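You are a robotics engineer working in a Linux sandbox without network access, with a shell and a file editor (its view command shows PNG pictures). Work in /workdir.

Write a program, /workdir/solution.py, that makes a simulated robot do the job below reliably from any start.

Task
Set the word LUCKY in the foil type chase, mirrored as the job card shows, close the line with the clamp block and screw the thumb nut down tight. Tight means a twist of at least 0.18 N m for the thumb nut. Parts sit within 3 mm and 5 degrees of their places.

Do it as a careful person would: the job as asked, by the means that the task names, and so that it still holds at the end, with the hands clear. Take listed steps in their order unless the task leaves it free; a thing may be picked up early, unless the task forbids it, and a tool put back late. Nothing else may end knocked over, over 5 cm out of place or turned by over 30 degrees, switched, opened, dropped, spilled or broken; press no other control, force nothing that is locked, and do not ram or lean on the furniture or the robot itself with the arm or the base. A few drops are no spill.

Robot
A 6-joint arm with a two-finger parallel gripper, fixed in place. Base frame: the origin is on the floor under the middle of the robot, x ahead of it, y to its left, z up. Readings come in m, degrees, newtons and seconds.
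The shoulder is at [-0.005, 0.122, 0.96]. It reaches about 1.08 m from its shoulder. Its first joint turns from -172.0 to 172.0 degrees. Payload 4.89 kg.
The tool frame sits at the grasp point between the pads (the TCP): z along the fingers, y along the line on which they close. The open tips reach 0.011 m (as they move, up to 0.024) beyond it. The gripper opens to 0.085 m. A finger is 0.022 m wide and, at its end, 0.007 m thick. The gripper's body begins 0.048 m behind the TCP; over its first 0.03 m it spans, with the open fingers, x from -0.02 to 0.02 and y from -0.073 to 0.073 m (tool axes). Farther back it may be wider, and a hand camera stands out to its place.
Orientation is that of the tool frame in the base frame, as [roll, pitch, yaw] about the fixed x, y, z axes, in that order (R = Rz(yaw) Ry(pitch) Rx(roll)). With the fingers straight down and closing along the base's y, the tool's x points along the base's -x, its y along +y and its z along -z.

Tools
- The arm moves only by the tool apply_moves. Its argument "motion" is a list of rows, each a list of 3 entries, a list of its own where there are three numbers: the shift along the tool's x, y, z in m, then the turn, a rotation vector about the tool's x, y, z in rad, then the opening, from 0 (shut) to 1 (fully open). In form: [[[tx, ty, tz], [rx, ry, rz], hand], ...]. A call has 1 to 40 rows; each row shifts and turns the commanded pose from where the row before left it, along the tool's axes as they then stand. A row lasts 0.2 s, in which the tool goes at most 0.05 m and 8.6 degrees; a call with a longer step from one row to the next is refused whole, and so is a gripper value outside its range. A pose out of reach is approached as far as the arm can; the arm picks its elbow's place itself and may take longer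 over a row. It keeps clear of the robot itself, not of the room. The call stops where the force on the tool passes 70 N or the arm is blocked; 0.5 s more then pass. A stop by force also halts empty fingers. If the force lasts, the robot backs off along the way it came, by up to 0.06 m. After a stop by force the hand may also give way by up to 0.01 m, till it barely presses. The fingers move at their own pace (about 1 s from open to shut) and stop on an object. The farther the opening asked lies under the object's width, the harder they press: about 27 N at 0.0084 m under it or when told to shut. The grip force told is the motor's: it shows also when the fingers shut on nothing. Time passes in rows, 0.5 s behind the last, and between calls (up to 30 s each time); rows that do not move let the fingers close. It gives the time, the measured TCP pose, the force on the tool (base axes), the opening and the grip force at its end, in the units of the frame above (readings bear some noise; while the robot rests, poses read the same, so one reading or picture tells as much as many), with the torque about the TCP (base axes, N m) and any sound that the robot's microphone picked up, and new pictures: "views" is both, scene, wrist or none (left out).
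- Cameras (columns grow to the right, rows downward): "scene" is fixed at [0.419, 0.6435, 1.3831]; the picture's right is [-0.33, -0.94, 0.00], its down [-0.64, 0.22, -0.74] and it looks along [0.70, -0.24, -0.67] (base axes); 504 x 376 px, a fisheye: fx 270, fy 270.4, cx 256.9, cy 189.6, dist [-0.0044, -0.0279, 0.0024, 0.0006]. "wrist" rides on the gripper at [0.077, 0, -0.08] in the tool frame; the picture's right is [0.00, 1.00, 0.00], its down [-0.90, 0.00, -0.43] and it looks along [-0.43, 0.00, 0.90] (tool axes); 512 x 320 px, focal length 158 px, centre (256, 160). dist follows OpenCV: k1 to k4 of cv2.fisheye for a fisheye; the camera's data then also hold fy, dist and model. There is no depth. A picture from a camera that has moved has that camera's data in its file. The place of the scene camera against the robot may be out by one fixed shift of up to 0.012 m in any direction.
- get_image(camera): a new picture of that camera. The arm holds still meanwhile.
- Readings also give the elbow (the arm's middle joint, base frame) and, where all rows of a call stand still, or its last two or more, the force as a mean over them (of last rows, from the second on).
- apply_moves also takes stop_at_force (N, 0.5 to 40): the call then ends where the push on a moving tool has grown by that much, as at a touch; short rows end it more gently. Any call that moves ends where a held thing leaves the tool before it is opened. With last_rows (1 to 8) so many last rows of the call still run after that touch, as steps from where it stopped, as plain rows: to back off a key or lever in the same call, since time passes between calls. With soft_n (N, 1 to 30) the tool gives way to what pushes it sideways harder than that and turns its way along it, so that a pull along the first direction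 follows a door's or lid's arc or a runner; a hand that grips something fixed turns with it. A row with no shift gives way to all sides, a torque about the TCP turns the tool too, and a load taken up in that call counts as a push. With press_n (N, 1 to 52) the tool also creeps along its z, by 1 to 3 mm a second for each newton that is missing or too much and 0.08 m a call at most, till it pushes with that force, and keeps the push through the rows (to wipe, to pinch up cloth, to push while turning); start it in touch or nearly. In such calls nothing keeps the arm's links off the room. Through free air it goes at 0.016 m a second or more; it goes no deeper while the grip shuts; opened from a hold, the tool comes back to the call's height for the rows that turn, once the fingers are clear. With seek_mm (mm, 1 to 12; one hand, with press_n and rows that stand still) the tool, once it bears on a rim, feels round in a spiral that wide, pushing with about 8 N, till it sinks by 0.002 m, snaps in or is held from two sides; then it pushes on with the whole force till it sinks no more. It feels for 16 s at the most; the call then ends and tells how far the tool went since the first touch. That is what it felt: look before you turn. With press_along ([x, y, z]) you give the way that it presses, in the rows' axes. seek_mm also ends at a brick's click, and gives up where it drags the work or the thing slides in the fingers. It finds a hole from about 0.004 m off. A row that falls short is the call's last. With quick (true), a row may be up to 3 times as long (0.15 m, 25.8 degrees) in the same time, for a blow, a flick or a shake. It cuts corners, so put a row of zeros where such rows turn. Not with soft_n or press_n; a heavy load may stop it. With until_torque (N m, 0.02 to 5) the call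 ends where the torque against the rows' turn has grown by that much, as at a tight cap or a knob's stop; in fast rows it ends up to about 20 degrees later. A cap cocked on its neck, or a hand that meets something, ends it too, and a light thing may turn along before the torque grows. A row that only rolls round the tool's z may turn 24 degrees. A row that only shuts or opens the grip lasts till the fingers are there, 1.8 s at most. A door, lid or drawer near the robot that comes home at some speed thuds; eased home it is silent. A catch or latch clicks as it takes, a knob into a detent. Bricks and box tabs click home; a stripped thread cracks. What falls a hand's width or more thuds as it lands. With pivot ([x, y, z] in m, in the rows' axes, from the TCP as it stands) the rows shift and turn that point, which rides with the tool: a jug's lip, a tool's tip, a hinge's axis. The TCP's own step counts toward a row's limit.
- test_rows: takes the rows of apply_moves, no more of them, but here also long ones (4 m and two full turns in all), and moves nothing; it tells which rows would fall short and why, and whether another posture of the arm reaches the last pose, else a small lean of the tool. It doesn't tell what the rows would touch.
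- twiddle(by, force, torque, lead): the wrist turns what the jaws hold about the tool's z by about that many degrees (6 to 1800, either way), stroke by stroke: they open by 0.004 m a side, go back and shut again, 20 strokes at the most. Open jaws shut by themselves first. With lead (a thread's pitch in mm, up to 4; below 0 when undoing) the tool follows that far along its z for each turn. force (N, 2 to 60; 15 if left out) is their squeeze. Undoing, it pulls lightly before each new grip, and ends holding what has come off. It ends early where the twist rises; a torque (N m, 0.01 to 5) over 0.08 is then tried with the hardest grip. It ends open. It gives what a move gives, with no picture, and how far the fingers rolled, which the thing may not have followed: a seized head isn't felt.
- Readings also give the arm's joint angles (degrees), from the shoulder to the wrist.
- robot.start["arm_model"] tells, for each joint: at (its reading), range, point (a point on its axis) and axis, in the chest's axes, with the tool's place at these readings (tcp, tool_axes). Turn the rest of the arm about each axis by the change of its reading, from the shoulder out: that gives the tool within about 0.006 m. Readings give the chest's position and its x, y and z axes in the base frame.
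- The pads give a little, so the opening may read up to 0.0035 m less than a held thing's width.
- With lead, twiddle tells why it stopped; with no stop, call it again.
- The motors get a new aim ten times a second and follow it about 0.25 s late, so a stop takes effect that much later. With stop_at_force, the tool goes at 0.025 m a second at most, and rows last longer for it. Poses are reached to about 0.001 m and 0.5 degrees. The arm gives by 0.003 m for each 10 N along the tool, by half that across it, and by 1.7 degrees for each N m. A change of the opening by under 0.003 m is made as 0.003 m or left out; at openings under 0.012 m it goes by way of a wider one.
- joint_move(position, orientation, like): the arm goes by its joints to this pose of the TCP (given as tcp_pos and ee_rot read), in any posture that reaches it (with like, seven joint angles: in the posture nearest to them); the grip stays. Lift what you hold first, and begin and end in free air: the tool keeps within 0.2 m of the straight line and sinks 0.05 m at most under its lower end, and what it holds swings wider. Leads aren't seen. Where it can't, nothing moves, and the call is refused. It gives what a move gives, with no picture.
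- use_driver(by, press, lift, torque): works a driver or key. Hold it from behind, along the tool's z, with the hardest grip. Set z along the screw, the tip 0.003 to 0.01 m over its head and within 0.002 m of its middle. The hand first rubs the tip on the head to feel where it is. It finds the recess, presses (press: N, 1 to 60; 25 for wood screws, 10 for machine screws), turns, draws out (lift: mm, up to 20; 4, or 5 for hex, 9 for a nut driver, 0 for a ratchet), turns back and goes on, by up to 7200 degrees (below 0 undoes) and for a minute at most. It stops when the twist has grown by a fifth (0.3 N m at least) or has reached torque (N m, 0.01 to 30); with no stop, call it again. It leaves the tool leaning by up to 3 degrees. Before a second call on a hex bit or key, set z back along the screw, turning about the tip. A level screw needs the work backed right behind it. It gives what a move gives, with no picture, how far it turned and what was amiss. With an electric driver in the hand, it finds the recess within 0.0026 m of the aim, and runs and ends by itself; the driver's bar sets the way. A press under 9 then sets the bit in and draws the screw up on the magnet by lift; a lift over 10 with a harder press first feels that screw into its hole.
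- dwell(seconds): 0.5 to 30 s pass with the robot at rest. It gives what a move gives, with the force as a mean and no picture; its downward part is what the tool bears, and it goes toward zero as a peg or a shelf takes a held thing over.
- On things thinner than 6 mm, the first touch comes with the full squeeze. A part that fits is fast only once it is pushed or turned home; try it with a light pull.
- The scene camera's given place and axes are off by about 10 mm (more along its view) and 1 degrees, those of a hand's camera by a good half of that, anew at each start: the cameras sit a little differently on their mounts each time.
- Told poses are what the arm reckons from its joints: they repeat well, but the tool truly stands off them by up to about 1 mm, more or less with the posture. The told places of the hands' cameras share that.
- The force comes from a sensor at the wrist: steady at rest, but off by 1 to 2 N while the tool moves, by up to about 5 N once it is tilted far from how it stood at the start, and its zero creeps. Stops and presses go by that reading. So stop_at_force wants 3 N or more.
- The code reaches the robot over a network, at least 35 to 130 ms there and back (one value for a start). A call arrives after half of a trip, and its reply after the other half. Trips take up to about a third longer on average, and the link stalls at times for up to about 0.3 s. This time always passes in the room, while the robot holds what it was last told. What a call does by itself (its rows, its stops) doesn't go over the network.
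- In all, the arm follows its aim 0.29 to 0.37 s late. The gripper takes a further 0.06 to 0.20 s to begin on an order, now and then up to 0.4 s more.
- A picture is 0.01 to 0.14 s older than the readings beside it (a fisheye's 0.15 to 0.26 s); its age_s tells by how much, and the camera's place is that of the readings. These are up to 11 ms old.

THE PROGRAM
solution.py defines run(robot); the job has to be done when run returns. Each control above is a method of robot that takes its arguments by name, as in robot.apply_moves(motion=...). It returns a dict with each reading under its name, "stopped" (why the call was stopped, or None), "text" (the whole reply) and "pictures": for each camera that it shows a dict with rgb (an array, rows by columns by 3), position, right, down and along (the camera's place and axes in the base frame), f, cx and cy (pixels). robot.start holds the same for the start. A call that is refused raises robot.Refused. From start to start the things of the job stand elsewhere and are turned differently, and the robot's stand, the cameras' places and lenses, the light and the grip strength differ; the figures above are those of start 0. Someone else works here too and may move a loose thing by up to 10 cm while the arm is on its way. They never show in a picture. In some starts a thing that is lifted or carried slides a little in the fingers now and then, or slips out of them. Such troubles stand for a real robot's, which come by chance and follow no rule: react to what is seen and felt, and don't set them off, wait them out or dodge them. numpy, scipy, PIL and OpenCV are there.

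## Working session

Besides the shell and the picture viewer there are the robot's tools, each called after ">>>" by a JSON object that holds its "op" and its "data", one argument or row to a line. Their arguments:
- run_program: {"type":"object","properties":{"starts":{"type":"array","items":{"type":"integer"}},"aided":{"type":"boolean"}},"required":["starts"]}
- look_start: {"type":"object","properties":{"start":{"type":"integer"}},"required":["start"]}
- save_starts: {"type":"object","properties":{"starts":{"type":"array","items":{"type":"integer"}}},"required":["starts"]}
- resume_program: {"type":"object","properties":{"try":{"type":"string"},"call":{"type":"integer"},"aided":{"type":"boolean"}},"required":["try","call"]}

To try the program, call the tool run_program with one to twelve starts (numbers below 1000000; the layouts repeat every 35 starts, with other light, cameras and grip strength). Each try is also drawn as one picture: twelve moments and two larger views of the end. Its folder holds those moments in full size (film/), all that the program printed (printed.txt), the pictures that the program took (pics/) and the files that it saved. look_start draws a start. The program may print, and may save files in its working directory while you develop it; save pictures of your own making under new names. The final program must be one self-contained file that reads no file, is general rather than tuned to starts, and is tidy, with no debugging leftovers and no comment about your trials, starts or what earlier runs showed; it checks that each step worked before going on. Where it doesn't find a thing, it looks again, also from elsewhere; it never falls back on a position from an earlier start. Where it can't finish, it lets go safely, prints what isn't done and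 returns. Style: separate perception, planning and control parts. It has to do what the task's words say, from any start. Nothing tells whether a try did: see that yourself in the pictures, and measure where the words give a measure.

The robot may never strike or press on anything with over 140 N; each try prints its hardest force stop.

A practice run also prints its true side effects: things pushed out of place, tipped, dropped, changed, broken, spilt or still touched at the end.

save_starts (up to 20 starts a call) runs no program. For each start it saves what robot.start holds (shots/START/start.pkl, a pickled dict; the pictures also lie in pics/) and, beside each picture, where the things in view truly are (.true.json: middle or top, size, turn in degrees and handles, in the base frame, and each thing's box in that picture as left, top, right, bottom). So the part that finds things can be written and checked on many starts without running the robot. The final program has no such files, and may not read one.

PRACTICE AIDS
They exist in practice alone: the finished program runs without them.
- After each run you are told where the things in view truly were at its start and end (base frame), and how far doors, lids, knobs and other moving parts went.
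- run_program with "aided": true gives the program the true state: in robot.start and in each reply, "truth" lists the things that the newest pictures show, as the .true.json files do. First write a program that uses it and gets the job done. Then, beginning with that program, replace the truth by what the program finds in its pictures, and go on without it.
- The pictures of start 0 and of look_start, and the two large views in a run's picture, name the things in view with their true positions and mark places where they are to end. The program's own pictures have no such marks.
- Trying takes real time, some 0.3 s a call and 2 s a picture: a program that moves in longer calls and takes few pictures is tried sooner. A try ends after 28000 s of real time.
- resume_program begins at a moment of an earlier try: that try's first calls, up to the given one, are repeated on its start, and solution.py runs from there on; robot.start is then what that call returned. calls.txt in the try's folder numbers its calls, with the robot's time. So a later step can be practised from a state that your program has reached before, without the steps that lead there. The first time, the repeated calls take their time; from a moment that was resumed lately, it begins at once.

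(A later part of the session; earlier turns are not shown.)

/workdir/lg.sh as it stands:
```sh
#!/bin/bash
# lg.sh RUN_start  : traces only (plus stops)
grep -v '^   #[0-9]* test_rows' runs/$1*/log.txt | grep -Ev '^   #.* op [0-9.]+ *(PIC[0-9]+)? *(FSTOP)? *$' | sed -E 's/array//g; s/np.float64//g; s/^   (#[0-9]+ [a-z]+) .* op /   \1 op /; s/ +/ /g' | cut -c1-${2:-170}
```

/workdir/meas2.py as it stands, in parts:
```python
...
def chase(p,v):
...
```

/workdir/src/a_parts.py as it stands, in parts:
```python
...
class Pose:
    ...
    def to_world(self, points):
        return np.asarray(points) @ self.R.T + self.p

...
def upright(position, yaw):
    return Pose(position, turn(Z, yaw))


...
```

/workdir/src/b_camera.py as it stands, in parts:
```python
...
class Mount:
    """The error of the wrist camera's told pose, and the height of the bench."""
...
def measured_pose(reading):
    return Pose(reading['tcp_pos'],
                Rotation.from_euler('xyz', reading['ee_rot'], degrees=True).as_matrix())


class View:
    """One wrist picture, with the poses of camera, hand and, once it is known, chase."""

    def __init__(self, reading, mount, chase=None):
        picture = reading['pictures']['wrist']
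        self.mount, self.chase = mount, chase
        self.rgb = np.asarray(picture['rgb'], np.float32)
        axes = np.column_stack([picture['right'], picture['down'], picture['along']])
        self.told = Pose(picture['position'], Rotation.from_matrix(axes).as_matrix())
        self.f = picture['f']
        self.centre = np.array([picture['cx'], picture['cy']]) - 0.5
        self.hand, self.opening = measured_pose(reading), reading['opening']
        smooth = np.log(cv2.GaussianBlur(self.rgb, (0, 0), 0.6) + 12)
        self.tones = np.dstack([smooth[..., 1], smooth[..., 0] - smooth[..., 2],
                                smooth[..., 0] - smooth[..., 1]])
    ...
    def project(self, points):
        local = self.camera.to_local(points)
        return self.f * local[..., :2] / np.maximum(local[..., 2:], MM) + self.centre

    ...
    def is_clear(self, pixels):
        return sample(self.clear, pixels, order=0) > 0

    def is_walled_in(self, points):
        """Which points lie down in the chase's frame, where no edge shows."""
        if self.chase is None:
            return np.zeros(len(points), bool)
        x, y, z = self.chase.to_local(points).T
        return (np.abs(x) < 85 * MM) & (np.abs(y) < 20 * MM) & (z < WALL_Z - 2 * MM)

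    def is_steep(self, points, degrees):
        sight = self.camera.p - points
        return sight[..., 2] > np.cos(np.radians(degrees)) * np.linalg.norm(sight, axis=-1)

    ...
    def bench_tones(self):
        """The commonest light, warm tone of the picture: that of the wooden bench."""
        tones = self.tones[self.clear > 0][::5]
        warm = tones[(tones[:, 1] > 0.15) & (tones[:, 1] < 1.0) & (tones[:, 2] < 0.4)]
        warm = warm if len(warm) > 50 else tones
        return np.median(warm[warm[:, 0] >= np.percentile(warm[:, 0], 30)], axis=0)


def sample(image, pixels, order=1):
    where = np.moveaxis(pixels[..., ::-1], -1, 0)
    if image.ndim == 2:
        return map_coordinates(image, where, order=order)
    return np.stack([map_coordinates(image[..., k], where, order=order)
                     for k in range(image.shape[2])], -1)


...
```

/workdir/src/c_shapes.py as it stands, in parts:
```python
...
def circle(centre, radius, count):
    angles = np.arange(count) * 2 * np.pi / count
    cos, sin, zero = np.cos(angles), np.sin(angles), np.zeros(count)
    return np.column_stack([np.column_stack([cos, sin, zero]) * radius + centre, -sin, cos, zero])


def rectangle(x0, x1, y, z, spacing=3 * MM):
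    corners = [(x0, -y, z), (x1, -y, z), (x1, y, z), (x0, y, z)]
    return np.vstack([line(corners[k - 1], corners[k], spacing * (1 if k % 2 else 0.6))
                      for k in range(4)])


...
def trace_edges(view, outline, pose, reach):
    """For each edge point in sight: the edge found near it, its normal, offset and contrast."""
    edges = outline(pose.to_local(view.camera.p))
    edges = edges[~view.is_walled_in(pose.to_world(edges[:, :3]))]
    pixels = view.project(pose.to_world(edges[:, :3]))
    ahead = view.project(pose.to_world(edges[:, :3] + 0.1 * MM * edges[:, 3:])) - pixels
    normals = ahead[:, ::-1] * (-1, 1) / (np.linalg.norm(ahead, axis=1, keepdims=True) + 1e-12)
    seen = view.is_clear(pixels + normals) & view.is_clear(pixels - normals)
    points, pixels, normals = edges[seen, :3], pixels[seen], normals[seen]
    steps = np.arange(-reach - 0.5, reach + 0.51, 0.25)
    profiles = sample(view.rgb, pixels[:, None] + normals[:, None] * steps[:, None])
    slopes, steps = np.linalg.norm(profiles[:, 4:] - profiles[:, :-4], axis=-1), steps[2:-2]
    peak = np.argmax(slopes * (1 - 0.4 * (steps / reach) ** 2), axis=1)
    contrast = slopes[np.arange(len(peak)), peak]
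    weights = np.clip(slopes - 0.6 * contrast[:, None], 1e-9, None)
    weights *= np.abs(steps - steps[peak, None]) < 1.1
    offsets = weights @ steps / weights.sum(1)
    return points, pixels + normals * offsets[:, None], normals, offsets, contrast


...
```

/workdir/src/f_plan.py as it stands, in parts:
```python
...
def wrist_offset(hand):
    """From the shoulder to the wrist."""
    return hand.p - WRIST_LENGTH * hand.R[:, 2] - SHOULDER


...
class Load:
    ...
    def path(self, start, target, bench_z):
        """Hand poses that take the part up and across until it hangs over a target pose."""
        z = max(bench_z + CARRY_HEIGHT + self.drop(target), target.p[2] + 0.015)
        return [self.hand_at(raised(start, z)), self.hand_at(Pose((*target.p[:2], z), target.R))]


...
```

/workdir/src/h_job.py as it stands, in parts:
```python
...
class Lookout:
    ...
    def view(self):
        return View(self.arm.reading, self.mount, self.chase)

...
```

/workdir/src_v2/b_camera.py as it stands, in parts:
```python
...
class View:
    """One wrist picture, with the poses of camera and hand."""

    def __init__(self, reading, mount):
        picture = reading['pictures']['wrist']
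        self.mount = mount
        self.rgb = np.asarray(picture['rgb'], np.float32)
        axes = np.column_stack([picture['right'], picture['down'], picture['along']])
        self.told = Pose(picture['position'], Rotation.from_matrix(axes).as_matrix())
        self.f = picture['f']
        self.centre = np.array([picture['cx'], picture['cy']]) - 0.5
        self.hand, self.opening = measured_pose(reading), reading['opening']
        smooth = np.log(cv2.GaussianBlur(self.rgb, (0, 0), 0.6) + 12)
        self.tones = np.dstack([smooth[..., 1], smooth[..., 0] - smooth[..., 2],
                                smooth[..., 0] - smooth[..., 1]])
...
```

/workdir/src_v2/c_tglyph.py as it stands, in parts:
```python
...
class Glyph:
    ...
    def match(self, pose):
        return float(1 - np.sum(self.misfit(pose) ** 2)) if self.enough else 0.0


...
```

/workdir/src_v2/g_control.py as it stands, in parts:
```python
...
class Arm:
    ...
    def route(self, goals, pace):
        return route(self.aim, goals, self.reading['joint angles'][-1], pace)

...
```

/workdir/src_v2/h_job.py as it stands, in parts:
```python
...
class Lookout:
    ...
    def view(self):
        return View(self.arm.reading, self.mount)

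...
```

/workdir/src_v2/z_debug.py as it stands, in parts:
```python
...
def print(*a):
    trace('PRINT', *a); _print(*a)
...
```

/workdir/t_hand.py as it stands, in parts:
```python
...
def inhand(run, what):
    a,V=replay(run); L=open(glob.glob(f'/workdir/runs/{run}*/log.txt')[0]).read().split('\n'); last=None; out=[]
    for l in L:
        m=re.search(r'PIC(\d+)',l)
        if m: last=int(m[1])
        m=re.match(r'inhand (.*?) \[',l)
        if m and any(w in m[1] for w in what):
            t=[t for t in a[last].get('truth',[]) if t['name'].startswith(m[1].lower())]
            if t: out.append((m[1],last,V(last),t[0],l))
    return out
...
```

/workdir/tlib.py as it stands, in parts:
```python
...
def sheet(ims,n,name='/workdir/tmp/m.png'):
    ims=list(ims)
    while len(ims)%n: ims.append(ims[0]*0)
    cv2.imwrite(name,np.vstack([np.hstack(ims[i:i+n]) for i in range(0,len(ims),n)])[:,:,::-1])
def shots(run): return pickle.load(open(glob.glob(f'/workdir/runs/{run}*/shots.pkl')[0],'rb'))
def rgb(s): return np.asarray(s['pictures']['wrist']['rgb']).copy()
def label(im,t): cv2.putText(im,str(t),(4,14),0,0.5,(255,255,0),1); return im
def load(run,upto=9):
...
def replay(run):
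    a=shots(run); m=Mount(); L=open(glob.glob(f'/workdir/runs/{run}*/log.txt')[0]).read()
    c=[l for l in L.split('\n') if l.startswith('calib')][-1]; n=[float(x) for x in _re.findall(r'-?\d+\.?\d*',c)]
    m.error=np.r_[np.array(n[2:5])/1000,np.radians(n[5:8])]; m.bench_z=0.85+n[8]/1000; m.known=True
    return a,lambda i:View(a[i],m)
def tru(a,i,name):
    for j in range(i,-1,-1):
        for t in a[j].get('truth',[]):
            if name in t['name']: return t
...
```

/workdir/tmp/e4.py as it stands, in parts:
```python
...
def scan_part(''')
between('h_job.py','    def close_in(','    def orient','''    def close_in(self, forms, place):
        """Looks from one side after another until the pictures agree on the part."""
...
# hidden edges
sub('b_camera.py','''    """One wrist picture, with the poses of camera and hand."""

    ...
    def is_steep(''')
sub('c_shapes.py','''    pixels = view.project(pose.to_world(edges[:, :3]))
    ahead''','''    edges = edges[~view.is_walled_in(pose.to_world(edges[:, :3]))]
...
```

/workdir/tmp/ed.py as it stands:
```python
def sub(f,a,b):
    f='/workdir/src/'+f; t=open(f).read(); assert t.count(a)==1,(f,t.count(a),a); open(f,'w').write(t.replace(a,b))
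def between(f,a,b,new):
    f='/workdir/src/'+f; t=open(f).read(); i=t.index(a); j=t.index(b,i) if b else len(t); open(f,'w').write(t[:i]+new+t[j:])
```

```bash
cd /workdir && cat > tmp/e5.py <<'E'
import sys; sys.path.insert(0,'tmp')
from ed import *
sub('b_camera.py','''    """One wrist picture, with the poses of camera, hand and, once it is known, chase."""

    def __init__(self, reading, mount, chase=None):
        picture = reading['pictures']['wrist']
        self.mount, self.chase = mount, chase
''','''    """One wrist picture, with the poses of camera and hand."""

    def __init__(self, reading, mount):
        picture = reading['pictures']['wrist']
        self.mount = mount
''')
between('b_camera.py','    def is_walled_in','    def is_steep(','')
sub('c_shapes.py','''    edges = edges[~view.is_walled_in(pose.to_world(edges[:, :3]))]
''','')
sub('h_job.py','return View(self.arm.reading, self.mount, self.chase)','return View(self.arm.reading, self.mount)')
E
python tmp/e5.py && python build.py dev && cat > sm.py <<'E'
"""sm.py RUN : one line per start with the noteworthy events"""
import sys,glob,re,pickle,numpy as np
for d in sorted(glob.glob(f'runs/{sys.argv[1]}*'),key=lambda d:int(d.split('start')[1])):
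    L=open(d+'/log.txt').read().split('\n'); ev=[]
    f=lambda p:[l for l in L if l.startswith(p)]
    short=lambda l:re.sub(r'letter |clamp |thumb ','',l).split()[1]
    ev+=['SLIP:'+short(l) for l in f('SLIPPED')]
    ev+=[f"{m[2]}:{m[1]}" for l in f('plan') if (m:=re.match(r'plan \w+ (\w+) .* (move|tip) ',l))]
    ev+=['short%.0f'%float(l.split()[1]) for l in f('pick') if float(l.split()[1])>2]
    ev+=['lost:'+short(l) for l in f('track') if float(l.split()[-1])<0.5]
    ev+=['hand:%s%.2f'%(short(l),float(l.split()[-1])) for l in f('inhand') if float(l.split()[-1])<0.65]
    ev+=['follow%.2f'%float(l.split()[-1]) for l in f('follow') if float(l.split()[-1])<0.5]
    ev+=['seen:%s%.2f'%(short(l),float(l.split()[-1])) for l in f('seated') if float(l.split()[-1])<0.6 and 'clamp' not in l]
    sc=f('screw'); 
    print(d[5:],'plans',len(f('plan')),'lowers',len(f('lower')),'pics',sum('PIC' in l for l in L),'run',sc[-1].split()[1:3] if sc else None,f('cpu')[0][:7] if f('cpu') else '',' '.join(ev),'|',(f('PRINT') or [''])[-1][6:40])
E
python sm.py 020
```

```text
1711 lines
020_start2 plans 7 lowers 8 pics 51 run ['1866.0', 'True'] cpu 34. seen:Y-1.38 | Not seen in place at the end: clam
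020_start9 plans 10 lowers 12 pics 91 run ['1888.0', 'True'] cpu 133 SLIP:L SLIP:nut tip:L seen:Y-1.38 | Not seen in place at the end: clam
020_start19 plans 7 lowers 7 pics 48 run ['1892.0', 'True'] cpu 33. seen:Y-1.38 | Not seen in place at the end: clam
020_start21 plans 13 lowers 12 pics 93 run ['1878.0', 'True'] cpu 115 SLIP:U SLIP:U SLIP:nut move:block tip:nut tip:nut seen:Y-1.38 | Not seen in place at the end: clam
020_start25 plans 8 lowers 6 pics 95 run None cpu 119 SLIP:U move:U tip:U short4 | Not done: clamp block, thumb nut (
020_start33 plans 8 lowers 7 pics 54 run ['1863.0', 'True'] cpu 51.  | Not seen in place at the end: clam
```

>>> {"op": "run_program", "data": {
  "starts": [25,3,4,6,7,10,11,13],
  "aided": true
}}

```text
start 25: the program ran to its end; ended at 529 s after 192 calls; force stops 0; side effects: none; picture: runs/021_start25/film.png
truly, at the start (base frame, m): letter y type middle [0.496, 0.463, 0.872], turned -1.0 degrees; letter k type middle [0.384, 0.529, 0.872], turned -1.0 degrees; letter c type middle [0.384, 0.465, 0.872], turned -1.0 degrees; letter u type middle [0.495, 0.399, 0.872], turned -1.0 degrees; letter l type middle [0.496, 0.527, 0.872], turned -1.0 degrees; clamp block middle [0.978, 0.544, 0.859], turned -122.0 degrees; thumb nut middle [0.697, 0.339, 0.858], turned 74.0 degrees; letter v type middle [0.383, 0.401, 0.872], turned -1.0 degrees; type board middle [0.44, 0.464, 0.855], turned -1.0 degrees; letter t type middle [0.44, 0.528, 0.872], turned -1.0 degrees; favour tin lid middle [0.29, 0.72, 0.894], turned 0.0 degrees
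truly, at the end (base frame, m): letter y type middle [0.624, 0.425, 0.878], turned 0.0 degrees; letter k type middle [0.646, 0.425, 0.878], turned 0.0 degrees; letter c type middle [0.666, 0.425, 0.878], turned 0.0 degrees; letter u type middle [0.685, 0.425, 0.878], turned 0.0 degrees; letter l type middle [0.704, 0.425, 0.878], turned 0.0 degrees; clamp block middle [0.741, 0.425, 0.875], turned 0.0 degrees; thumb nut middle [0.754, 0.425, 0.893], turned 37.0 degrees; type chase middle [0.695, 0.425, 0.87], turned 0.0 degrees; job card middle [0.7, 0.548, 0.875], turned -1.0 degrees; star bow middle [0.62, 0.66, 0.862], turned 180.0 degrees; gift box middle [0.85, 0.72, 0.878], turned 0.0 degrees; type board middle [0.44, 0.464, 0.855], turned -1.0 degrees; letter t type middle [0.44, 0.528, 0.872], turned -1.0 degrees; star bow middle [0.62, 0.75, 0.862], turned 180.0 degrees; letter v type middle [0.383, 0.401, 0.872], turned -1.0 degrees; gift box lid middle [0.99, 0.72, 0.86], turned 0.0 degrees
truly, parts that move: jewel case lid turns from 0 (shut) to 98 (open) degrees: -0 at the start, -0 to -0 on the way, -0 at the end; ring case lid turns from 0 (shut) to 98 (open) degrees: -0 at the start, -0 to -0 on the way, -0 at the end; ribbon winder reel table turns from 0 (shut) to 360 (open) degrees: 0 at the start, 0 to 0 on the way, 0 at the end
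Done: the word is set, the line closed and the nut tight.

start 3: the program ran to its end; ended at 472 s after 168 calls; force stops 0; side effects: none; picture: runs/021_start3/film.png
truly, at the start (base frame, m): letter y type middle [0.669, -0.123, 0.872], turned -135.0 degrees; letter k type middle [0.793, -0.088, 0.872], turned -135.0 degrees; letter c type middle [0.748, -0.043, 0.872], turned -135.0 degrees; letter u type middle [0.624, -0.078, 0.872], turned -135.0 degrees; letter l type middle [0.715, -0.168, 0.872], turned -135.0 degrees; clamp block middle [0.504, -0.118, 0.859], turned -149.0 degrees; thumb nut middle [0.328, -0.423, 0.858], turned 148.0 degrees; job card middle [0.574, -0.342, 0.875], turned -131.0 degrees; type chase middle [0.516, -0.226, 0.87], turned -135.0 degrees; gift box middle [0.615, -0.545, 0.878], turned -135.0 degrees; star bow middle [0.735, -0.34, 0.862], turned 45.0 degrees; gift box lid middle [0.516, -0.644, 0.86], turned -135.0 degrees
truly, at the end (base frame, m): letter y type middle [0.566, -0.176, 0.878], turned -135.0 degrees; letter k type middle [0.551, -0.191, 0.878], turned -135.0 degrees; letter c type middle [0.537, -0.206, 0.878], turned -135.0 degrees; letter u type middle [0.523, -0.219, 0.878], turned -135.0 degrees; letter l type middle [0.51, -0.232, 0.878], turned -135.0 degrees; clamp block middle [0.484, -0.259, 0.875], turned -135.0 degrees; thumb nut middle [0.475, -0.267, 0.893], turned -105.0 degrees; type chase middle [0.516, -0.226, 0.87], turned -135.0 degrees; job card middle [0.574, -0.342, 0.875], turned -131.0 degrees; star bow middle [0.735, -0.34, 0.862], turned 45.0 degrees; type board middle [0.709, -0.083, 0.855], turned -135.0 degrees; gift box middle [0.615, -0.545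, 0.878], turned -135.0 degrees; letter t type middle [0.754, -0.128, 0.872], turned -135.0 degrees; letter v type middle [0.702, 0.002, 0.872], turned -135.0 degrees; star bow middle [0.799, -0.403, 0.862], turned 45.0 degrees; gift box lid middle [0.516, -0.644, 0.86], turned -135.0 degrees
truly, parts that move: jewel case lid turns from 0 (shut) to 98 (open) degrees: -0 at the start, -0 to -0 on the way, -0 at the end; ring case lid turns from 0 (shut) to 98 (open) degrees: -0 at the start, -0 to -0 on the way, -0 at the end; ribbon winder reel table turns from 0 (shut) to 360 (open) degrees: 0 at the start, 0 to 0 on the way, 0 at the end
Done: the word is set, the line closed and the nut tight.

start 4: the program ran to its end; ended at 548 s after 192 calls; force stops 0; side effects: none; picture: runs/021_start4/film.png
truly, at the start (base frame, m): letter y type middle [0.793, 0.116, 0.872], turned -124.0 degrees; letter k type middle [0.909, 0.173, 0.872], turned -124.0 degrees; letter c type middle [0.856, 0.209, 0.872], turned -124.0 degrees; letter u type middle [0.74, 0.151, 0.872], turned -124.0 degrees; letter l type middle [0.846, 0.08, 0.872], turned -124.0 degrees; clamp block middle [0.491, -0.116, 0.859], turned 24.0 degrees; letter v type middle [0.802, 0.244, 0.872], turned -124.0 degrees; type chase middle [0.622, 0.021, 0.87], turned -135.0 degrees; type board middle [0.824, 0.162, 0.855], turned -124.0 degrees; letter t type middle [0.878, 0.126, 0.872], turned -124.0 degrees
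truly, at the end (base frame, m): letter y type middle [0.672, 0.071, 0.878], turned -136.0 degrees; letter k type middle [0.657, 0.056, 0.878], turned -136.0 degrees; letter c type middle [0.642, 0.042, 0.878], turned -136.0 degrees; letter u type middle [0.628, 0.029, 0.878], turned -136.0 degrees; letter l type middle [0.615, 0.016, 0.878], turned -136.0 degrees; clamp block middle [0.588, -0.01, 0.875], turned -136.0 degrees; thumb nut middle [0.579, -0.019, 0.893], turned 121.0 degrees; type chase middle [0.621, 0.022, 0.87], turned -136.0 degrees; job card middle [0.697, -0.093, 0.875], turned -133.0 degrees; star bow middle [0.841, -0.092, 0.862], turned 45.0 degrees; gift box middle [0.721, -0.297, 0.878], turned -135.0 degrees; type board middle [0.824, 0.162, 0.855], turned -124.0 degrees; letter t type middle [0.878, 0.126, 0.872], turned -124.0 degrees; letter v type middle [0.802, 0.244, 0.872], turned -124.0 degrees; star bow middle [0.905, -0.156, 0.862], turned 45.0 degrees; gift box lid middle [0.622, -0.396, 0.86], turned -135.0 degrees
truly, parts that move: jewel case lid turns from 0 (shut) to 98 (open) degrees: -0 at the start, -0 to -0 on the way, -0 at the end; ring case lid turns from 0 (shut) to 98 (open) degrees: -0 at the start, -0 to -0 on the way, -0 at the end; ribbon winder reel table turns from 0 (shut) to 360 (open) degrees: 0 at the start, 0 to 0 on the way, 0 at the end
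Done: the word is set, the line closed and the nut tight.

start 6: the program ran to its end; ended at 500 s after 195 calls; force stops 0; side effects: none; picture: runs/021_start6/film.png
truly, at the start (base frame, m): letter y type middle [0.806, 0.262, 0.872], turned -146.0 degrees; letter k type middle [0.935, 0.271, 0.872], turned -146.0 degrees; letter c type middle [0.899, 0.324, 0.872], turned -146.0 degrees; letter u type middle [0.77, 0.315, 0.872], turned -146.0 degrees; letter l type middle [0.842, 0.209, 0.872], turned -146.0 degrees; clamp block middle [0.581, -0.099, 0.859], turned 107.0 degrees; thumb nut middle [0.485, 0.005, 0.858], turned 167.0 degrees
truly, at the end (base frame, m): letter y type middle [0.708, 0.178, 0.878], turned -135.0 degrees; letter k type middle [0.692, 0.162, 0.878], turned -135.0 degrees; letter c type middle [0.679, 0.148, 0.878], turned -135.0 degrees; letter u type middle [0.665, 0.134, 0.878], turned -135.0 degrees; letter l type middle [0.652, 0.121, 0.878], turned -135.0 degrees; clamp block middle [0.625, 0.095, 0.875], turned -135.0 degrees; thumb nut middle [0.616, 0.086, 0.893], turned -108.0 degrees; type chase middle [0.658, 0.127, 0.87], turned -135.0 degrees; letter t type middle [0.888, 0.24, 0.872], turned -146.0 degrees; type board middle [0.852, 0.293, 0.855], turned -146.0 degrees; job card middle [0.739, 0.026, 0.875], turned -131.0 degrees; letter v type middle [0.863, 0.377, 0.872], turned -146.0 degrees; star bow middle [0.877, 0.014, 0.862], turned 45.0 degrees; jewel case lid middle [1.025, 0.078, 0.889], turned to -0.0 degrees (shut 0.0, open 98.0); jewel case middle [1.025, 0.078, 0.864], turned -135.0 degrees; star bow middle [0.94, -0.049, 0.862], turned 45.0 degrees
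truly, parts that move: jewel case lid turns from 0 (shut) to 98 (open) degrees: -0 at the start, -0 to -0 on the way, -0 at the end; ring case lid turns from 0 (shut) to 98 (open) degrees: -0 at the start, -0 to -0 on the way, -0 at the end; ribbon winder reel table turns from 0 (shut) to 360 (open) degrees: 0 at the start, 0 to 0 on the way, 0 at the end
Done: the word is set, the line closed and the nut tight.

start 7: the program ran to its end; ended at 210 s after 305 calls; force stops 0; side effects: none; picture: runs/021_start7/film.png
truly, at the start (base frame, m): letter y type middle [0.782, 0.201, 0.872], turned -146.0 degrees; letter k type middle [0.911, 0.21, 0.872], turned -146.0 degrees; letter c type middle [0.875, 0.263, 0.872], turned -146.0 degrees; letter u type middle [0.746, 0.255, 0.872], turned -146.0 degrees; letter l type middle [0.817, 0.148, 0.872], turned -146.0 degrees; clamp block middle [0.393, -0.092, 0.859], turned 48.0 degrees; thumb nut middle [0.469, 0.05, 0.858], turned 175.0 degrees; job card middle [0.679, -0.01, 0.875], turned -134.0 degrees; gift box middle [0.721, -0.226, 0.878], turned -135.0 degrees; gift box lid middle [0.622, -0.325, 0.86], turned -135.0 degrees; type chase middle [0.622, 0.092, 0.87], turned -135.0 degrees; star bow middle [0.841, -0.021, 0.862], turned 45.0 degrees
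truly, at the end (base frame, m): letter y type middle [0.673, 0.142, 0.878], turned -135.0 degrees; letter k type middle [0.657, 0.127, 0.878], turned -135.0 degrees; letter c type middle [0.643, 0.113, 0.878], turned -135.0 degrees; letter u type middle [0.629, 0.099, 0.878], turned -135.0 degrees; letter l type middle [0.817, 0.148, 0.872], turned -146.0 degrees; letter t type middle [0.864, 0.179, 0.872], turned -146.0 degrees; type board middle [0.828, 0.232, 0.855], turned -146.0 degrees; jewel case lid middle [0.99, 0.042, 0.889], turned to -0.0 degrees (shut 0.0, open 98.0); letter v type middle [0.84, 0.317, 0.872], turned -146.0 degrees; jewel case middle [0.99, 0.042, 0.864], turned -135.0 degrees; star bow middle [0.841, -0.021, 0.862], turned 45.0 degrees; favour tin lid middle [1.117, 0.169, 0.894], turned -135.0 degrees; favour tin middle [1.117, 0.169, 0.873], turned -135.0 degrees; star bow middle [0.905, -0.085, 0.862], turned 45.0 degrees; job card middle [0.679, -0.01, 0.875], turned -134.0 degrees; type chase middle [0.622, 0.092, 0.87], turned -135.0 degrees
truly, parts that move: ribbon winder reel table turns from 0 (shut) to 360 (open) degrees: 0 at the start, 0 to 0 on the way, 0 at the end; jewel case lid turns from 0 (shut) to 98 (open) degrees: -0 at the start, -0 to -0 on the way, -0 at the end; ring case lid turns from 0 (shut) to 98 (open) degrees: -0 at the start, -0 to -0 on the way, -0 at the end
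Not done: letter L, clamp block, thumb nut (the letter L was not found).

start 10: the program ran to its end; ended at 532 s after 245 calls; force stops 0; side effects: chase clamp on the floor; picture: runs/021_start10/film.png
truly, at the start (base frame, m): letter y type middle [0.796, 0.23, 0.872], turned -136.0 degrees; letter k type middle [0.921, 0.262, 0.872], turned -136.0 degrees; letter c type middle [0.876, 0.308, 0.872], turned -136.0 degrees; letter u type middle [0.751, 0.275, 0.872], turned -136.0 degrees; letter l type middle [0.841, 0.184, 0.872], turned -136.0 degrees; clamp block middle [0.636, 0.235, 0.859], turned 180.0 degrees; thumb nut middle [0.546, 0.04, 0.858], turned -102.0 degrees; type chase middle [0.658, 0.127, 0.87], turned -135.0 degrees; job card middle [0.723, 0.012, 0.875], turned -132.0 degrees
truly, at the end (base frame, m): letter y type middle [0.708, 0.177, 0.878], turned -135.0 degrees; letter k type middle [0.693, 0.162, 0.878], turned -135.0 degrees; letter c type middle [0.679, 0.148, 0.878], turned -135.0 degrees; letter u type middle [0.665, 0.135, 0.878], turned -135.0 degrees; letter l type middle [0.652, 0.121, 0.878], turned -135.0 degrees; thumb nut middle [0.546, 0.04, 0.858], turned -102.0 degrees
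truly, parts that move: ribbon winder reel table turns from 0 (shut) to 360 (open) degrees: 0 at the start, 0 to 0 on the way, 0 at the end; jewel case lid turns from 0 (shut) to 98 (open) degrees: -0 at the start, -0 to -0 on the way, -0 at the end; ring case lid turns from 0 (shut) to 98 (open) degrees: -0 at the start, -0 to -0 on the way, -0 at the end
Not done: clamp block, thumb nut (the clamp block was not found).

start 11: the program ran to its end; ended at 538 s after 208 calls; force stops 0; side effects: none; picture: runs/021_start11/film.png
truly, at the start (base frame, m): letter y type middle [0.858, 0.147, 0.872], turned -135.0 degrees; letter k type middle [0.982, 0.182, 0.872], turned -135.0 degrees; letter c type middle [0.937, 0.227, 0.872], turned -135.0 degrees; letter u type middle [0.813, 0.192, 0.872], turned -135.0 degrees; letter l type middle [0.904, 0.102, 0.872], turned -135.0 degrees; clamp block middle [0.572, -0.004, 0.859], turned -113.0 degrees; thumb nut middle [0.619, -0.185, 0.858], turned -89.0 degrees; gift box lid middle [0.728, -0.361, 0.86], turned -135.0 degrees; ribbon reel middle [0.318, -0.46, 0.864], turned 82.0 degrees; gift box middle [0.827, -0.262, 0.878], turned -135.0 degrees; ribbon winder reel table middle [0.541, -0.548, 0.87], turned to 0.0 degrees (shut 0.0, open 360.0)
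truly, at the end (base frame, m): letter y type middle [0.779, 0.107, 0.878], turned -135.0 degrees; letter k type middle [0.763, 0.091, 0.878], turned -135.0 degrees; letter c type middle [0.749, 0.078, 0.878], turned -135.0 degrees; letter u type middle [0.735, 0.064, 0.878], turned -135.0 degrees; letter l type middle [0.722, 0.051, 0.878], turned -135.0 degrees; clamp block middle [0.695, 0.025, 0.875], turned -135.0 degrees; thumb nut middle [0.687, 0.016, 0.893], turned 106.0 degrees; letter t type middle [0.943, 0.142, 0.872], turned -135.0 degrees; type board middle [0.898, 0.187, 0.855], turned -135.0 degrees; type chase middle [0.728, 0.057, 0.87], turned -135.0 degrees; letter v type middle [0.891, 0.272, 0.872], turned -135.0 degrees; job card middle [0.803, -0.046, 0.875], turned -135.0 degrees; star bow middle [0.948, -0.057, 0.862], turned 45.0 degrees; jewel case lid middle [1.096, 0.007, 0.889], turned to -0.0 degrees (shut 0.0, open 98.0); jewel case middle [1.096, 0.007, 0.864], turned -135.0 degrees; star bow middle [1.011, -0.12, 0.862], turned 45.0 degrees
truly, parts that move: ribbon winder reel table turns from 0 (shut) to 360 (open) degrees: 0 at the start, 0 to 0 on the way, 0 at the end; jewel case lid turns from 0 (shut) to 98 (open) degrees: -0 at the start, -0 to -0 on the way, -0 at the end
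Done: the word is set, the line closed and the nut tight.

start 13: the program ran to its end; ended at 397 s after 144 calls; force stops 0; side effects: none; picture: runs/021_start13/film.png
truly, at the start (base frame, m): letter y type middle [0.81, 0.105, 0.872], turned -133.0 degrees; letter k type middle [0.934, 0.142, 0.872], turned -133.0 degrees; letter c type middle [0.887, 0.186, 0.872], turned -133.0 degrees; letter u type middle [0.764, 0.149, 0.872], turned -133.0 degrees; letter l type middle [0.857, 0.061, 0.872], turned -133.0 degrees; clamp block middle [0.489, -0.1, 0.859], turned 158.0 degrees; thumb nut middle [0.583, -0.124, 0.858], turned -31.0 degrees; type chase middle [0.658, -0.014, 0.87], turned -135.0 degrees; job card middle [0.743, -0.114, 0.875], turned -137.0 degrees
truly, at the end (base frame, m): letter y type middle [0.708, 0.036, 0.878], turned -135.0 degrees; letter k type middle [0.693, 0.021, 0.878], turned -135.0 degrees; letter c type middle [0.679, 0.006, 0.878], turned -135.0 degrees; letter u type middle [0.665, -0.007, 0.878], turned -135.0 degrees; letter l type middle [0.651, -0.02, 0.878], turned -135.0 degrees; clamp block middle [0.625, -0.046, 0.875], turned -135.0 degrees; thumb nut middle [0.616, -0.055, 0.893], turned -147.0 degrees; type chase middle [0.658, -0.014, 0.87], turned -135.0 degrees; job card middle [0.743, -0.114, 0.875], turned -137.0 degrees; star bow middle [0.877, -0.127, 0.862], turned 45.0 degrees; gift box middle [0.757, -0.332, 0.878], turned -135.0 degrees; type board middle [0.849, 0.145, 0.855], turned -133.0 degrees; letter t type middle [0.895, 0.101, 0.872], turned -133.0 degrees; star bow middle [0.94, -0.191, 0.862], turned 45.0 degrees; letter v type middle [0.841, 0.23, 0.872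], turned -133.0 degrees; gift box lid middle [0.658, -0.431, 0.86], turned -135.0 degrees
truly, parts that move: ribbon winder reel table turns from 0 (shut) to 360 (open) degrees: 0 at the start, 0 to 0 on the way, 0 at the end; jewel case lid turns from 0 (shut) to 98 (open) degrees: -0 at the start, -0 to -0 on the way, -0 at the end; ring case lid turns from 0 (shut) to 98 (open) degrees: -0 at the start, -0 to -0 on the way, -0 at the end
Done: the word is set, the line closed and the nut tight.
```

```bash
cd /workdir && python sm.py 021; ./lg.sh 021_start7 190 | awk '/seated letter U/{f=1} f' | head -n 22; echo; ./lg.sh 021_start10 190 | awk '/seated letter L/{f=1} f' | grep -v '^sightings' | head -n 24
```

```text
021_start3 plans 9 lowers 10 pics 55 run ['1884.0', 'True'] cpu 47. lost:block lost:block | Done: the word is set, the line cl
021_start4 plans 10 lowers 7 pics 64 run ['1990.0', 'True'] cpu 71. short9 short4 lost:K hand:nut0.63 seen:nut0.41 seen:nut0.33 | Done: the word is set, the line cl
021_start6 plans 10 lowers 7 pics 61 run ['1894.0', 'True'] cpu 64. move:block short6 lost:K seen:Y-1.38 | Done: the word is set, the line cl
021_start7 plans 4 lowers 4 pics 37 run None cpu 30.  | Not done: letter L, clamp block, t
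021_start10 plans 6 lowers 5 pics 98 run None cpu 164 move:block | Not done: clamp block, thumb nut (
021_start11 plans 9 lowers 14 pics 69 run ['1875.0', 'True'] cpu 59. hand:K0.31 seen:Y-1.38 | Done: the word is set, the line cl
021_start13 plans 7 lowers 8 pics 45 run ['1863.0', 'True'] cpu 32.  | Done: the word is set, the line cl
021_start25 plans 10 lowers 7 pics 63 run ['1876.0', 'True'] cpu 66. SLIP:C SLIP:nut move:block hand:block0.63 | Done: the word is set, the line cl
seated letter U [0.7 0.16 0. ] -0.091 1.082
follow [-0.05 0.08 0. ] -0.104 0.796
seated letter U [0.75 0.06 0. ] 0.006 1.082
sightings letter L [(([816., 148., 874.]), 0, 1.05), (([844., 180., 887.]), 0, 0.88), (([806., 122., 861.]), 0, 0.84)]
sightings letter L [(([818., 146., 874.]), 0, 1.08), (([816., 115., 861.]), 0, 0.78), (([776., 55., 874.]), 0, 0.74)]
sightings letter L [(([673., -21., 861.]), 0, 0.96), (([690., -5., 861.]), 0, 0.95), (([605., 259., 861.]), 0, 0.84)]
PRINT Not done: letter L, clamp block, thumb nut (the letter L was not found).
cpu 30.777

seated letter L [0.6 0.36 0. ] 0.144 1.064
follow [ 0.21 -0.01 0. ] 0.063 0.778
seated letter L [0.39 0.36 0. ] 0.079 1.064
 solve [56. 25. 19.] 0 [637.38 234.75 859.82] 0.1 ground -1.256 tilt 0.0 1.081
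hole -0.284
plan clamp block 0 [637.38 234.75 859.82] 0 move [-16. 0. 22.6] 0.0 0.0 0.03
track clamp block [-0.04 0.13 0. ] -0.129 1.159
pick 0.479
aside move [556.35 297.16 859.82] -0.314
 #119 apply op 38.0 heard: thud, thud
 #120 apply op 38.0 PIC38 heard: thud
 solve [56. 25. 19.] 0 [692.24 -25.11 883.22] 47.4 ground 23.4 tilt 0.0 0.29
 solve [19. 56. 25.] 90 [691.5 -25.66 865.03] 135.6 ground 22.074 tilt 18.938 0.334
 solve [56. 25. 19.] 0 [713.61 -8.16 875.62] 49.1 ground 15.794 tilt 0.0 0.216
 solve [19. 56. 25.] 90 [717.82 4.42 875.44] 60.8 ground 13.169 tilt 22.88 0.268
 solve [56. 25. 19.] 0 [702.04 -12.28 883.18] 136.2 ground 19.349 tilt 31.68 0.335
 solve [19. 56. 25.] 90 [717.98 -18.86 881.6 ] 137.8 ground 13.722 tilt 30.191 0.221
 solve [56. 25. 19.] 0 [709.35 -13.17 875.66] 48.1 ground 15.84 tilt 0.0 0.28
 solve [19. 56. 25.] 90 [723.02 -30.26 873.35] 138.0 ground 6.0 tilt 32.122 0.1
 solve [56. 25. 19.] 0 [626.14 93.51 869.47] 45.2 ground 8.105 tilt 26.269 0.362
 solve [19. 56. 25.] 90 [627.68 93.77 866.47] 134.8 ground 1.625 tilt 26.514 0.29
 solve [56. 25. 19.] 0 [988.76 89.33 859.82] 45.0 ground -0.364 tilt 0.0 0.29
 solve [19. 56. 25.] 90 [965.05 98.32 873.71] 135.2 ground 10.884 tilt 0.0 -0.02
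 solve [56. 25. 19.] 0 [704.81 -14.16 880.41] 47.7 ground 20.584 tilt 0.0 0.25
```

```bash
cd /workdir && awk '/seated letter U/{f=1} f' runs/021_start7/log.txt | head -n 22 | sed -E 's/array//g; s/np.float64//g; s/ F \[.* op / op /; s/ +/ /g; s/row ([0-9]+), [0-9, ]+/row \1.. /' | cut -c1-200; grep -B8 'seated letter U' runs/021_start7/log.txt | grep '#' | cut -c1-200; cat > tmp/v1.py <<'E'
from tlib import *
a,V=replay('021_start7'); print([np.round(x['joint angles']).tolist() for x in a[-5:]])
a,V=replay('021_start10'); ims=[]
for i in (6,7,33,34,35,36):
    v=V(i); im=rgb(a[i]); im[...,2]=np.where(v.wood>0,255,im[...,2]); u=v.project(np.array([[0.556,0.297,0.85]]))[0]; cv2.circle(im,tuple(int(x) for x in u),5,(0,255,0),2); ims.append(label(im,i))
sheet(ims,3)
E
python -c "exec(open('tmp/v1.py').read())"
```

```text
seated letter U [0.7 0.16 0. ] -0.091 1.082
follow [-0.05 0.08 0. ] -0.104 0.796
seated letter U [0.75 0.06 0. ] 0.006 1.082
sightings letter L [(([816., 148., 874.]), 0, 1.05), (([844., 180., 887.]), 0, 0.88), (([806., 122., 861.]), 0, 0.84)]
 #102 apply 10 t 189.9 [868.9 158.3 946.8] [ 179.9 -14.7 -168.9] op 37.6 PIC37
sightings letter L [(([818., 146., 874.]), 0, 1.08), (([816., 115., 861.]), 0, 0.78), (([776., 55., 874.]), 0, 0.74)]
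 #103 test_rows row 1 (row 1: joint 3 at its end (1 is at the shoulder); short by 0.007 m and 0.0 degrees; another posture of 
 #104 test_rows row 1 (row 1: joint 3 at its end (1 is at the shoulder); short by 0.007 m and 0.0 degrees; another posture of 
 #105 test_rows row 1 (row 1: joint 3 at its end (1 is at the shoulder); short by 0.007 m and 0.0 degrees; another posture of 
 #106 test_rows row 1 (row 1: joint 3 at its end (1 is at the shoulder); short by 0.007 m and 0.0 degrees; another posture of 
 #107 test_rows row 1 (row 1: joint 3 at its end (1 is at the shoulder); short by 0.007 m and 0.0 degrees; another posture of 
 #108 test_rows row 1 (row 1: joint 3 at its end (1 is at the shoulder); short by 0.007 m and 0.0 degrees; another posture of 
 #109 test_rows row 1 (row 1: joint 3 at its end (1 is at the shoulder); short by 0.007 m and 0.0 degrees; another posture of 
 #110 test_rows row 1 (row 1: joint 3 at its end (1 is at the shoulder); short by 0.007 m and 0.0 degrees; another posture of 
 #111 test_rows row 1 (row 1: joint 3 at its end (1 is at the shoulder); short by 0.007 m and 0.0 degrees; another posture of 
 #112 test_rows row 1 (row 1: joint 3 at its end (1 is at the shoulder); short by 0.007 m and 0.0 degrees; another posture of 
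 #113 test_rows row 1 (row 1: joint 3 at its end (1 is at the shoulder); short by 0.007 m and 0.0 degrees; another posture of 
 #114 test_rows row 1 (row 1: joint 3 at its end (1 is at the shoulder); short by 0.007 m and 0.0 degrees; another posture of 
 #115 test_rows row 1 (row 1: joint 3 at its end (1 is at the shoulder); short by 0.007 m and 0.0 degrees; another posture of 
 #116 test_rows row 1 (row 1: joint 3 at its end (1 is at the shoulder); short by 0.007 m and 0.0 degrees; another posture of 
 #117 test_rows row 1 (row 1: joint 3 at its end (1 is at the shoulder); short by 0.007 m and 0.0 degrees; another posture of 
 #118 test_rows row 1 (row 1: joint 3 at its end (1 is at the shoulder); short by 0.007 m and 0.0 degrees; another posture of 
   #95 apply 3 t 174.3 [623.6  93.4 934. ] [-180.     0.  -135.2] F [ 0.7 -0.3 -0.3] T [0.06 0.09 0.  ] op 25.3 
   #96 apply 19 t 178.7 [624.2  94.  902.9] [ 180.     0.  -134.8] F [ 0.8 -0.1  0.8] T [0.03 0.11 0.  ] op 25.3  FSTOP
   #97 apply 2 t 179.9 [624.2  94.2 904. ] [ 180.     0.  -134.7] F [ 0.7 -0.3 -0.4] T [0.05 0.11 0.  ] op 25.3 
   #98 apply 11 t 181.8 [626.7  96.6 904.3] [ 180.    -0.1 -134.8] F [ 0.  -1.2  0.3] T [ 0.    0.09 -0.05] op 25.3  FSTOP
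   #99 apply 1 t 183.2 [626.7  96.6 904.3] [ 180.    -0.1 -134.8] F [ 0.8 -0.1  0.8] T [ 0.03  0.1  -0.03] op 37.6 
   #100 apply 4 t 184.7 [626.6  96.7 948.9] [ 180.    -0.1 -134.8] F [ 0.9 -0.2  0.1] T [ 0.02  0.14 -0.04] op 37.6 PIC36
[[9.0, 31.0, 0.0, 84.0, 130.0, 87.0, -11.0], [10.0, 36.0, 0.0, 74.0, 109.0, 90.0, -24.0], [-4.0, 15.0, 0.0, 103.0, 118.0, 90.0, -49.0], [-4.0, 15.0, 0.0, 102.0, 117.0, 90.0, -49.0], [2.0, 71.0, 0.0, 3.0, 59.0, 92.0, -8.0]]
```

View /workdir/tmp/m.png

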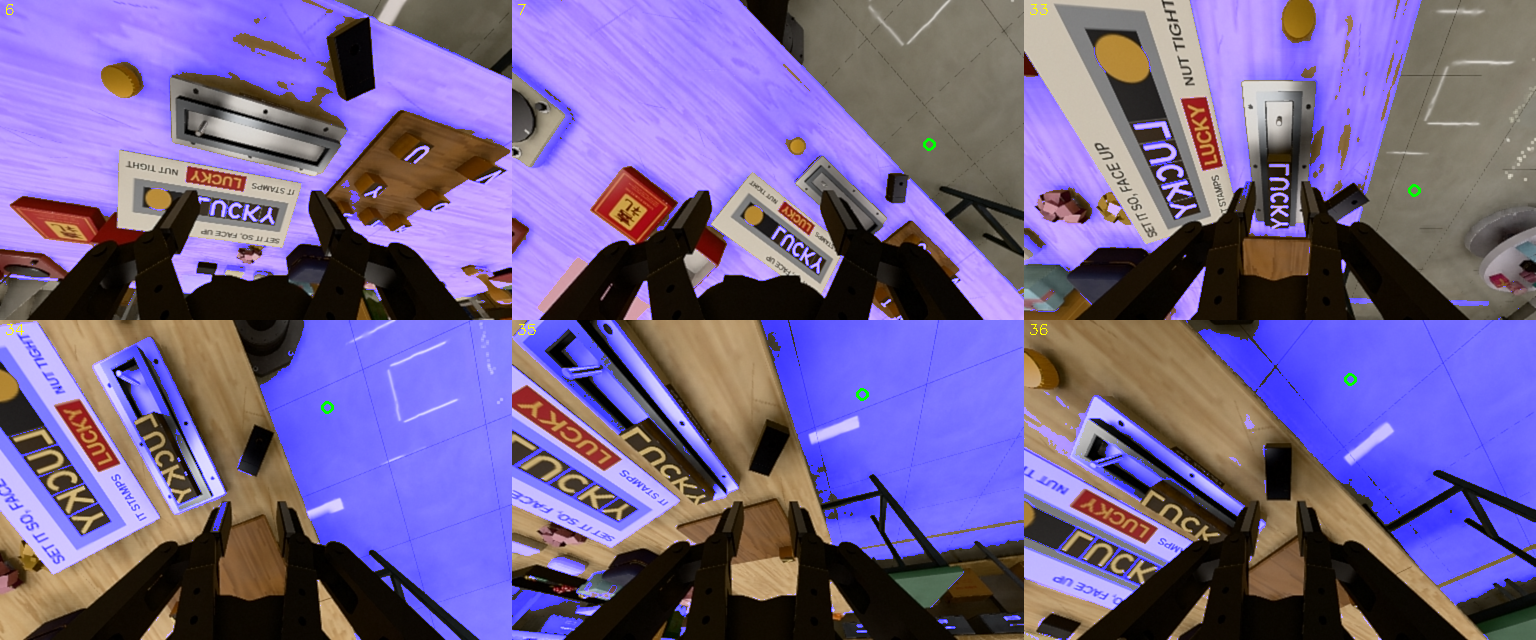

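```bash
cd /workdir && F='^(plan|track|pick|inhand|lower|push|SLIP|aside|   #)'; for s in 4 6; do echo == $s; ./lg.sh 021_start$s 150 | grep -E "$F" | awk '/plan letter K/{f=1} /plan letter C/{f=0} f'; done; echo == 11; ./lg.sh 021_start11 130 | grep -E '^(plan|inhand|lower|SLIP|aside|   #)' | sed -E 's/ T \[.*//' | head -n 34; echo == 3; ./lg.sh 021_start3 130 | grep -E "$F" | awk '/plan clamp/{f=1} /plan thumb/{f=0} f' | sed -E 's/ T \[.*//'
```

```text
== 4
plan letter K 0 [909.04 170.5 871.88] 0 seat [ 2. 0. 24.6] 0.0 0.0 0.037
track letter K [ 7.18 -5.34 0. ] -4.137 -0.892
plan letter K 0 [881.51 183.13 871.68] 0 seat [ 2. 0. 24.6] 0.0 0.0 0.037
track letter K [0.21 0.24 0. ] -0.47 0.896
pick 9.121
plan letter K 0 [881.64 183.16 871.66] 0 seat [ 2. 0. 24.6] 0.0 0.0 0.03
track letter K [ 0.12 -0.1 0. ] -0.347 0.867
pick 4.341
aside move [799.91 37.02 861. ] 6.964
plan letter K 0 [800.33 37.61 861. ] 0 seat [ 2. 0. 24.6] 0.0 0.0 0.037
track letter K [-0.02 -0.02 0. ] -0.78 0.919
pick -0.103
inhand letter K [-0.26 -0.05 -0. ] [0. 0. 0.] 0.793
lower letter K 0 0 err [-0.18 0.2 0.2 ] 0.06 T [-0.06 -0.04 -0.02]
push 4.274 [ 1.27 0.28 -1.4 ]
== 6
plan letter K 0 [934.67 272.6 872.51] 0 seat [ 6.15 0. 26.15] 0.0 -10.0 0.037
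track letter K [-4.71 -7.64 0. ] 7.752 -1.209
plan letter K 0 [912.2 293.24 872.24] 0 seat [ 6.15 0. 26.15] 0.0 -10.0 0.037
track letter K [-0.33 -0.08 0. ] 0.359 1.03
pick 5.723
aside move [889.19 130.99 861.61] 6.628
plan letter K 0 [889.9 130.87 861.61] 0 seat [ 2. 0. 24.6] 0.0 0.0 0.037
track letter K [-0.3 -0.09 0. ] -0.499 1.01
pick -0.009
inhand letter K [-0.12 -0.51 0. ] [0. 0. 0.] 0.97
lower letter K 0 0 err [-0.56 0.21 0.2 ] 0.098 T [-0.13 -0.09 0.03]
push 4.117 [ 0.14 0.99 -0.9 ]
== 11
plan letter Y 0 [859.48 147.08 871.69] 0 seat [ 1.5 0. 24.6] 0.0 0.0 0.037
inhand letter Y [0.13 0.33 0.46] [-0. 4.26 0. ] 0.893
lower letter Y 0 0 err [-0.46 0.03 1.08] -0.031
plan letter K 0 [983.82 181.58 870.88] 0 seat [ 9.39 0. 26.83] 0.0 -18.0 0.037
inhand letter K [-0.12 -0.87 0.04] [ 0. 0. -0.] 0.314
aside move [673.06 115.78 860.91] 6.27
plan letter K 0 [673.26 115.74 860.91] 0 seat [ 2. 0. 24.6] 0.0 0.0 0.037
inhand letter K [-0.6 -0.9 0. ] [0. 0. 0.] 0.922
lower letter K 0 0 err [-0.04 0.17 -0.1 ] 0.017
plan letter C 0 [938.01 226.56 871.4 ] 0 seat [ 7.15 0. 26.15] 0.0 -10.0 0.037
inhand letter C [-0.31 0.17 0.8 ] [0. 3.6 0. ] 0.876
lower letter C 0 0 err [ 0.1 -0.03 0.25] 0.199
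plan letter U 0 [814.3 191.68 871.5 ] 0 seat [ 2.5 0. 24.6] 0.0 0.0 0.037
inhand letter U [-0.23 -0.29 -0. ] [0. 0. 0.] 0.897
lower letter U 0 0 err [0.06 0.26 0.68] 0.088
plan letter L 0 [905.44 102.03 871.55] 0 seat [ 4. 0. 24.6] 0.0 0.0 0.037
inhand letter L [-0.69 0.12 4.15] [-0. 4.8 0. ] 0.958
lower letter L 0 0 err [-0.62 0.26 -0.91] -0.15
plan letter L 0 [722.02 48.41 878.44] 0 seat [ 4. 0. 24.6] 0.0 0.0 0.037
inhand letter L [-0.04 -0.45 -0. ] [0. 0. 0.] 0.838
lower letter L 0 0 err [0.09 0.15 1.33] 0.054
plan clamp block 0 [574.03 -3.69 858.91] 0 seat [10. 0. 26.4] 0.0 0.0 0.037
inhand clamp block [-1.35 0.5 2.31] [ 0. -0.74 0. ] 0.995
lower clamp block 0 0 err [-0.2 -0.82 22.36] 0.092
inhand clamp block [-0.02 -0.09 -0. ] [ 0. -0. -0.] 0.834
lower clamp block 0 0 err [-0.07 -0.36 22.46] -0.181
inhand clamp block [-0.04 0.31 -0. ] [ 0. -0. 0.] 0.854
lower clamp block 0 0.7 err [ 0.4 -0.14 22.46] 0.102
inhand clamp block [-0.29 -0.15 -0. ] [-0. 0. -0.] 0.823
lower clamp block 0 -0.7 err [-0.23 -0.41 22.26] -0.103
inhand clamp block [ 0.19 -0.11 0. ] [-0. 0. 0.] 0.874
lower clamp block -1.2 0 err [ 0.11 0.06 22.36] 0.133
inhand clamp block [-0.04 -0.03 -0. ] [ 0. -0. -0.] 0.906
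lower clamp block 1.2 0 err [-0.09 0.08 22.16] 0.045
== 3
plan clamp block 0 [ 505.05 -117.68 858.99] 0 seat [ 0. 0. 26.4] 0.0 0.0 0.037
track clamp block [ 0.06 -0.23 0. ] 0.233 0.296
plan clamp block 0 [ 505. -117.71 858.99] 0 seat [10. 0. 26.4] 0.0 0.0 0.037
track clamp block [-0.01 -0.28 0. ] 0.029 0.213
plan clamp block 0 [ 504.98 -117.38 858.99] 0 seat [-10. 0. 26.4] 0.0 0.0 0.037
track clamp block [0.54 0.16 0. ] -0.108 0.938
pick 0.008
inhand clamp block [-0.55 0.76 0. ] [0. 0. 0.] 1.017
lower clamp block 0 0 err [-0.78 0.19 0.02] 0.127
push 0.451 [ 0.64 -0.49 -2. ]
```

```bash
cd /workdir && cat > tmp/v1.py <<'E'
from tlib import *
import re
rows=[]
for d in sorted(glob.glob('runs/02[01]_*')):
    a=pickle.load(open(d+'/shots.pkl','rb')); t=tru(a,len(a)-1,'type chase'); ch=upright((*t['centre'][:2],0.85),t['yaw']); m=Mount(); out=[]; own=[]
    for x in a:
        rows.append((x['joint angles'][3],np.linalg.norm(wrist_offset(measured_pose(x)))))
    for x in a[1::2]:
        v=View(x,m); px=v.project(ch.to_world(rectangle(-0.11,0.12,0.05,0)[:,:3])); px=px[v.is_clear(px)]
        if len(px)>80: out.append(np.median(sample(v.tones,px),0)); own.append(v.bench_tones())
    out=np.array(out); own=np.array(own)
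    print(d[5:],'ring',np.median(out,0),out.std(0),'own',np.median(own,0),own.min(0),own.max(0))
rows=np.array(sorted(rows)); print(rows[:12].round(3).tolist())
E
python -c "exec(open('tmp/v1.py').read())"
```

```text
020_start19 ring [5.35 0.4  0.18] [0.11 0.05 0.03] own [5.39 0.4  0.17] [5.26 0.29 0.08] [5.51 0.45 0.2 ]
020_start2 ring [5.38 0.36 0.14] [0.09 0.05 0.03] own [5.47 0.33 0.11] [5.34 0.22 0.01] [5.57 0.4  0.15]
020_start21 ring [5.22 0.4  0.16] [0.1  0.03 0.01] own [5.29 0.41 0.16] [5.11 0.39 0.15] [5.43 0.45 0.17]
020_start25 ring [5.04 0.46 0.2 ] [0.1  0.03 0.01] own [5.07 0.46 0.2 ] [4.94 0.17 0.08] [5.19 0.5  0.21]
020_start33 ring [5.15 0.4  0.15] [0.07 0.02 0.01] own [5.22 0.41 0.16] [5.14 0.4  0.15] [5.31 0.43 0.16]
020_start9 ring [5.14 0.43 0.17] [0.1  0.07 0.02] own [5.24 0.44 0.17] [5.09 0.43 0.17] [5.35 0.47 0.18]
021_start10 ring [4.93 0.5  0.18] [0.09 0.04 0.01] own [4.94 0.45 0.16] [4.76 0.19 0.05] [5.12 0.51 0.18]
021_start11 ring [5.08 0.33 0.13] [0.1  0.03 0.01] own [5.2  0.35 0.14] [5.02 0.33 0.13] [5.35 0.38 0.14]
021_start13 ring [5.09 0.39 0.16] [0.09 0.03 0.01] own [5.14 0.4  0.16] [5.03 0.38 0.16] [5.25 0.42 0.17]
021_start25 ring [5.02 0.46 0.2 ] [0.09 0.04 0.01] own [5.09 0.47 0.2 ] [4.99 0.18 0.08] [5.2  0.5  0.21]
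021_start3 ring [5.16 0.51 0.21] [0.08 0.03 0.01] own [5.12 0.47 0.19] [4.83 0.24 0.09] [5.28 0.54 0.22]
021_start4 ring [5.22 0.47 0.18] [0.15 0.05 0.01] own [5.3  0.47 0.18] [5.14 0.44 0.16] [5.41 0.49 0.19]
021_start6 ring [4.99 0.43 0.17] [0.16 0.04 0.01] own [5.1  0.44 0.17] [4.95 0.42 0.17] [5.23 0.47 0.18]
021_start7 ring [5.06 0.34 0.12] [0.09 0.03 0.01] own [5.16 0.35 0.12] [5.03 0.33 0.12] [5.32 0.36 0.12]
[[2.7, 0.913], [3.0, 0.912], [5.4, 0.912], [6.8, 0.912], [10.1, 0.911], [11.7, 0.907], [13.7, 0.908], [15.7, 0.905], [16.5, 0.916], [18.8, 0.897], [19.0, 0.914], [19.5, 0.902]]
```

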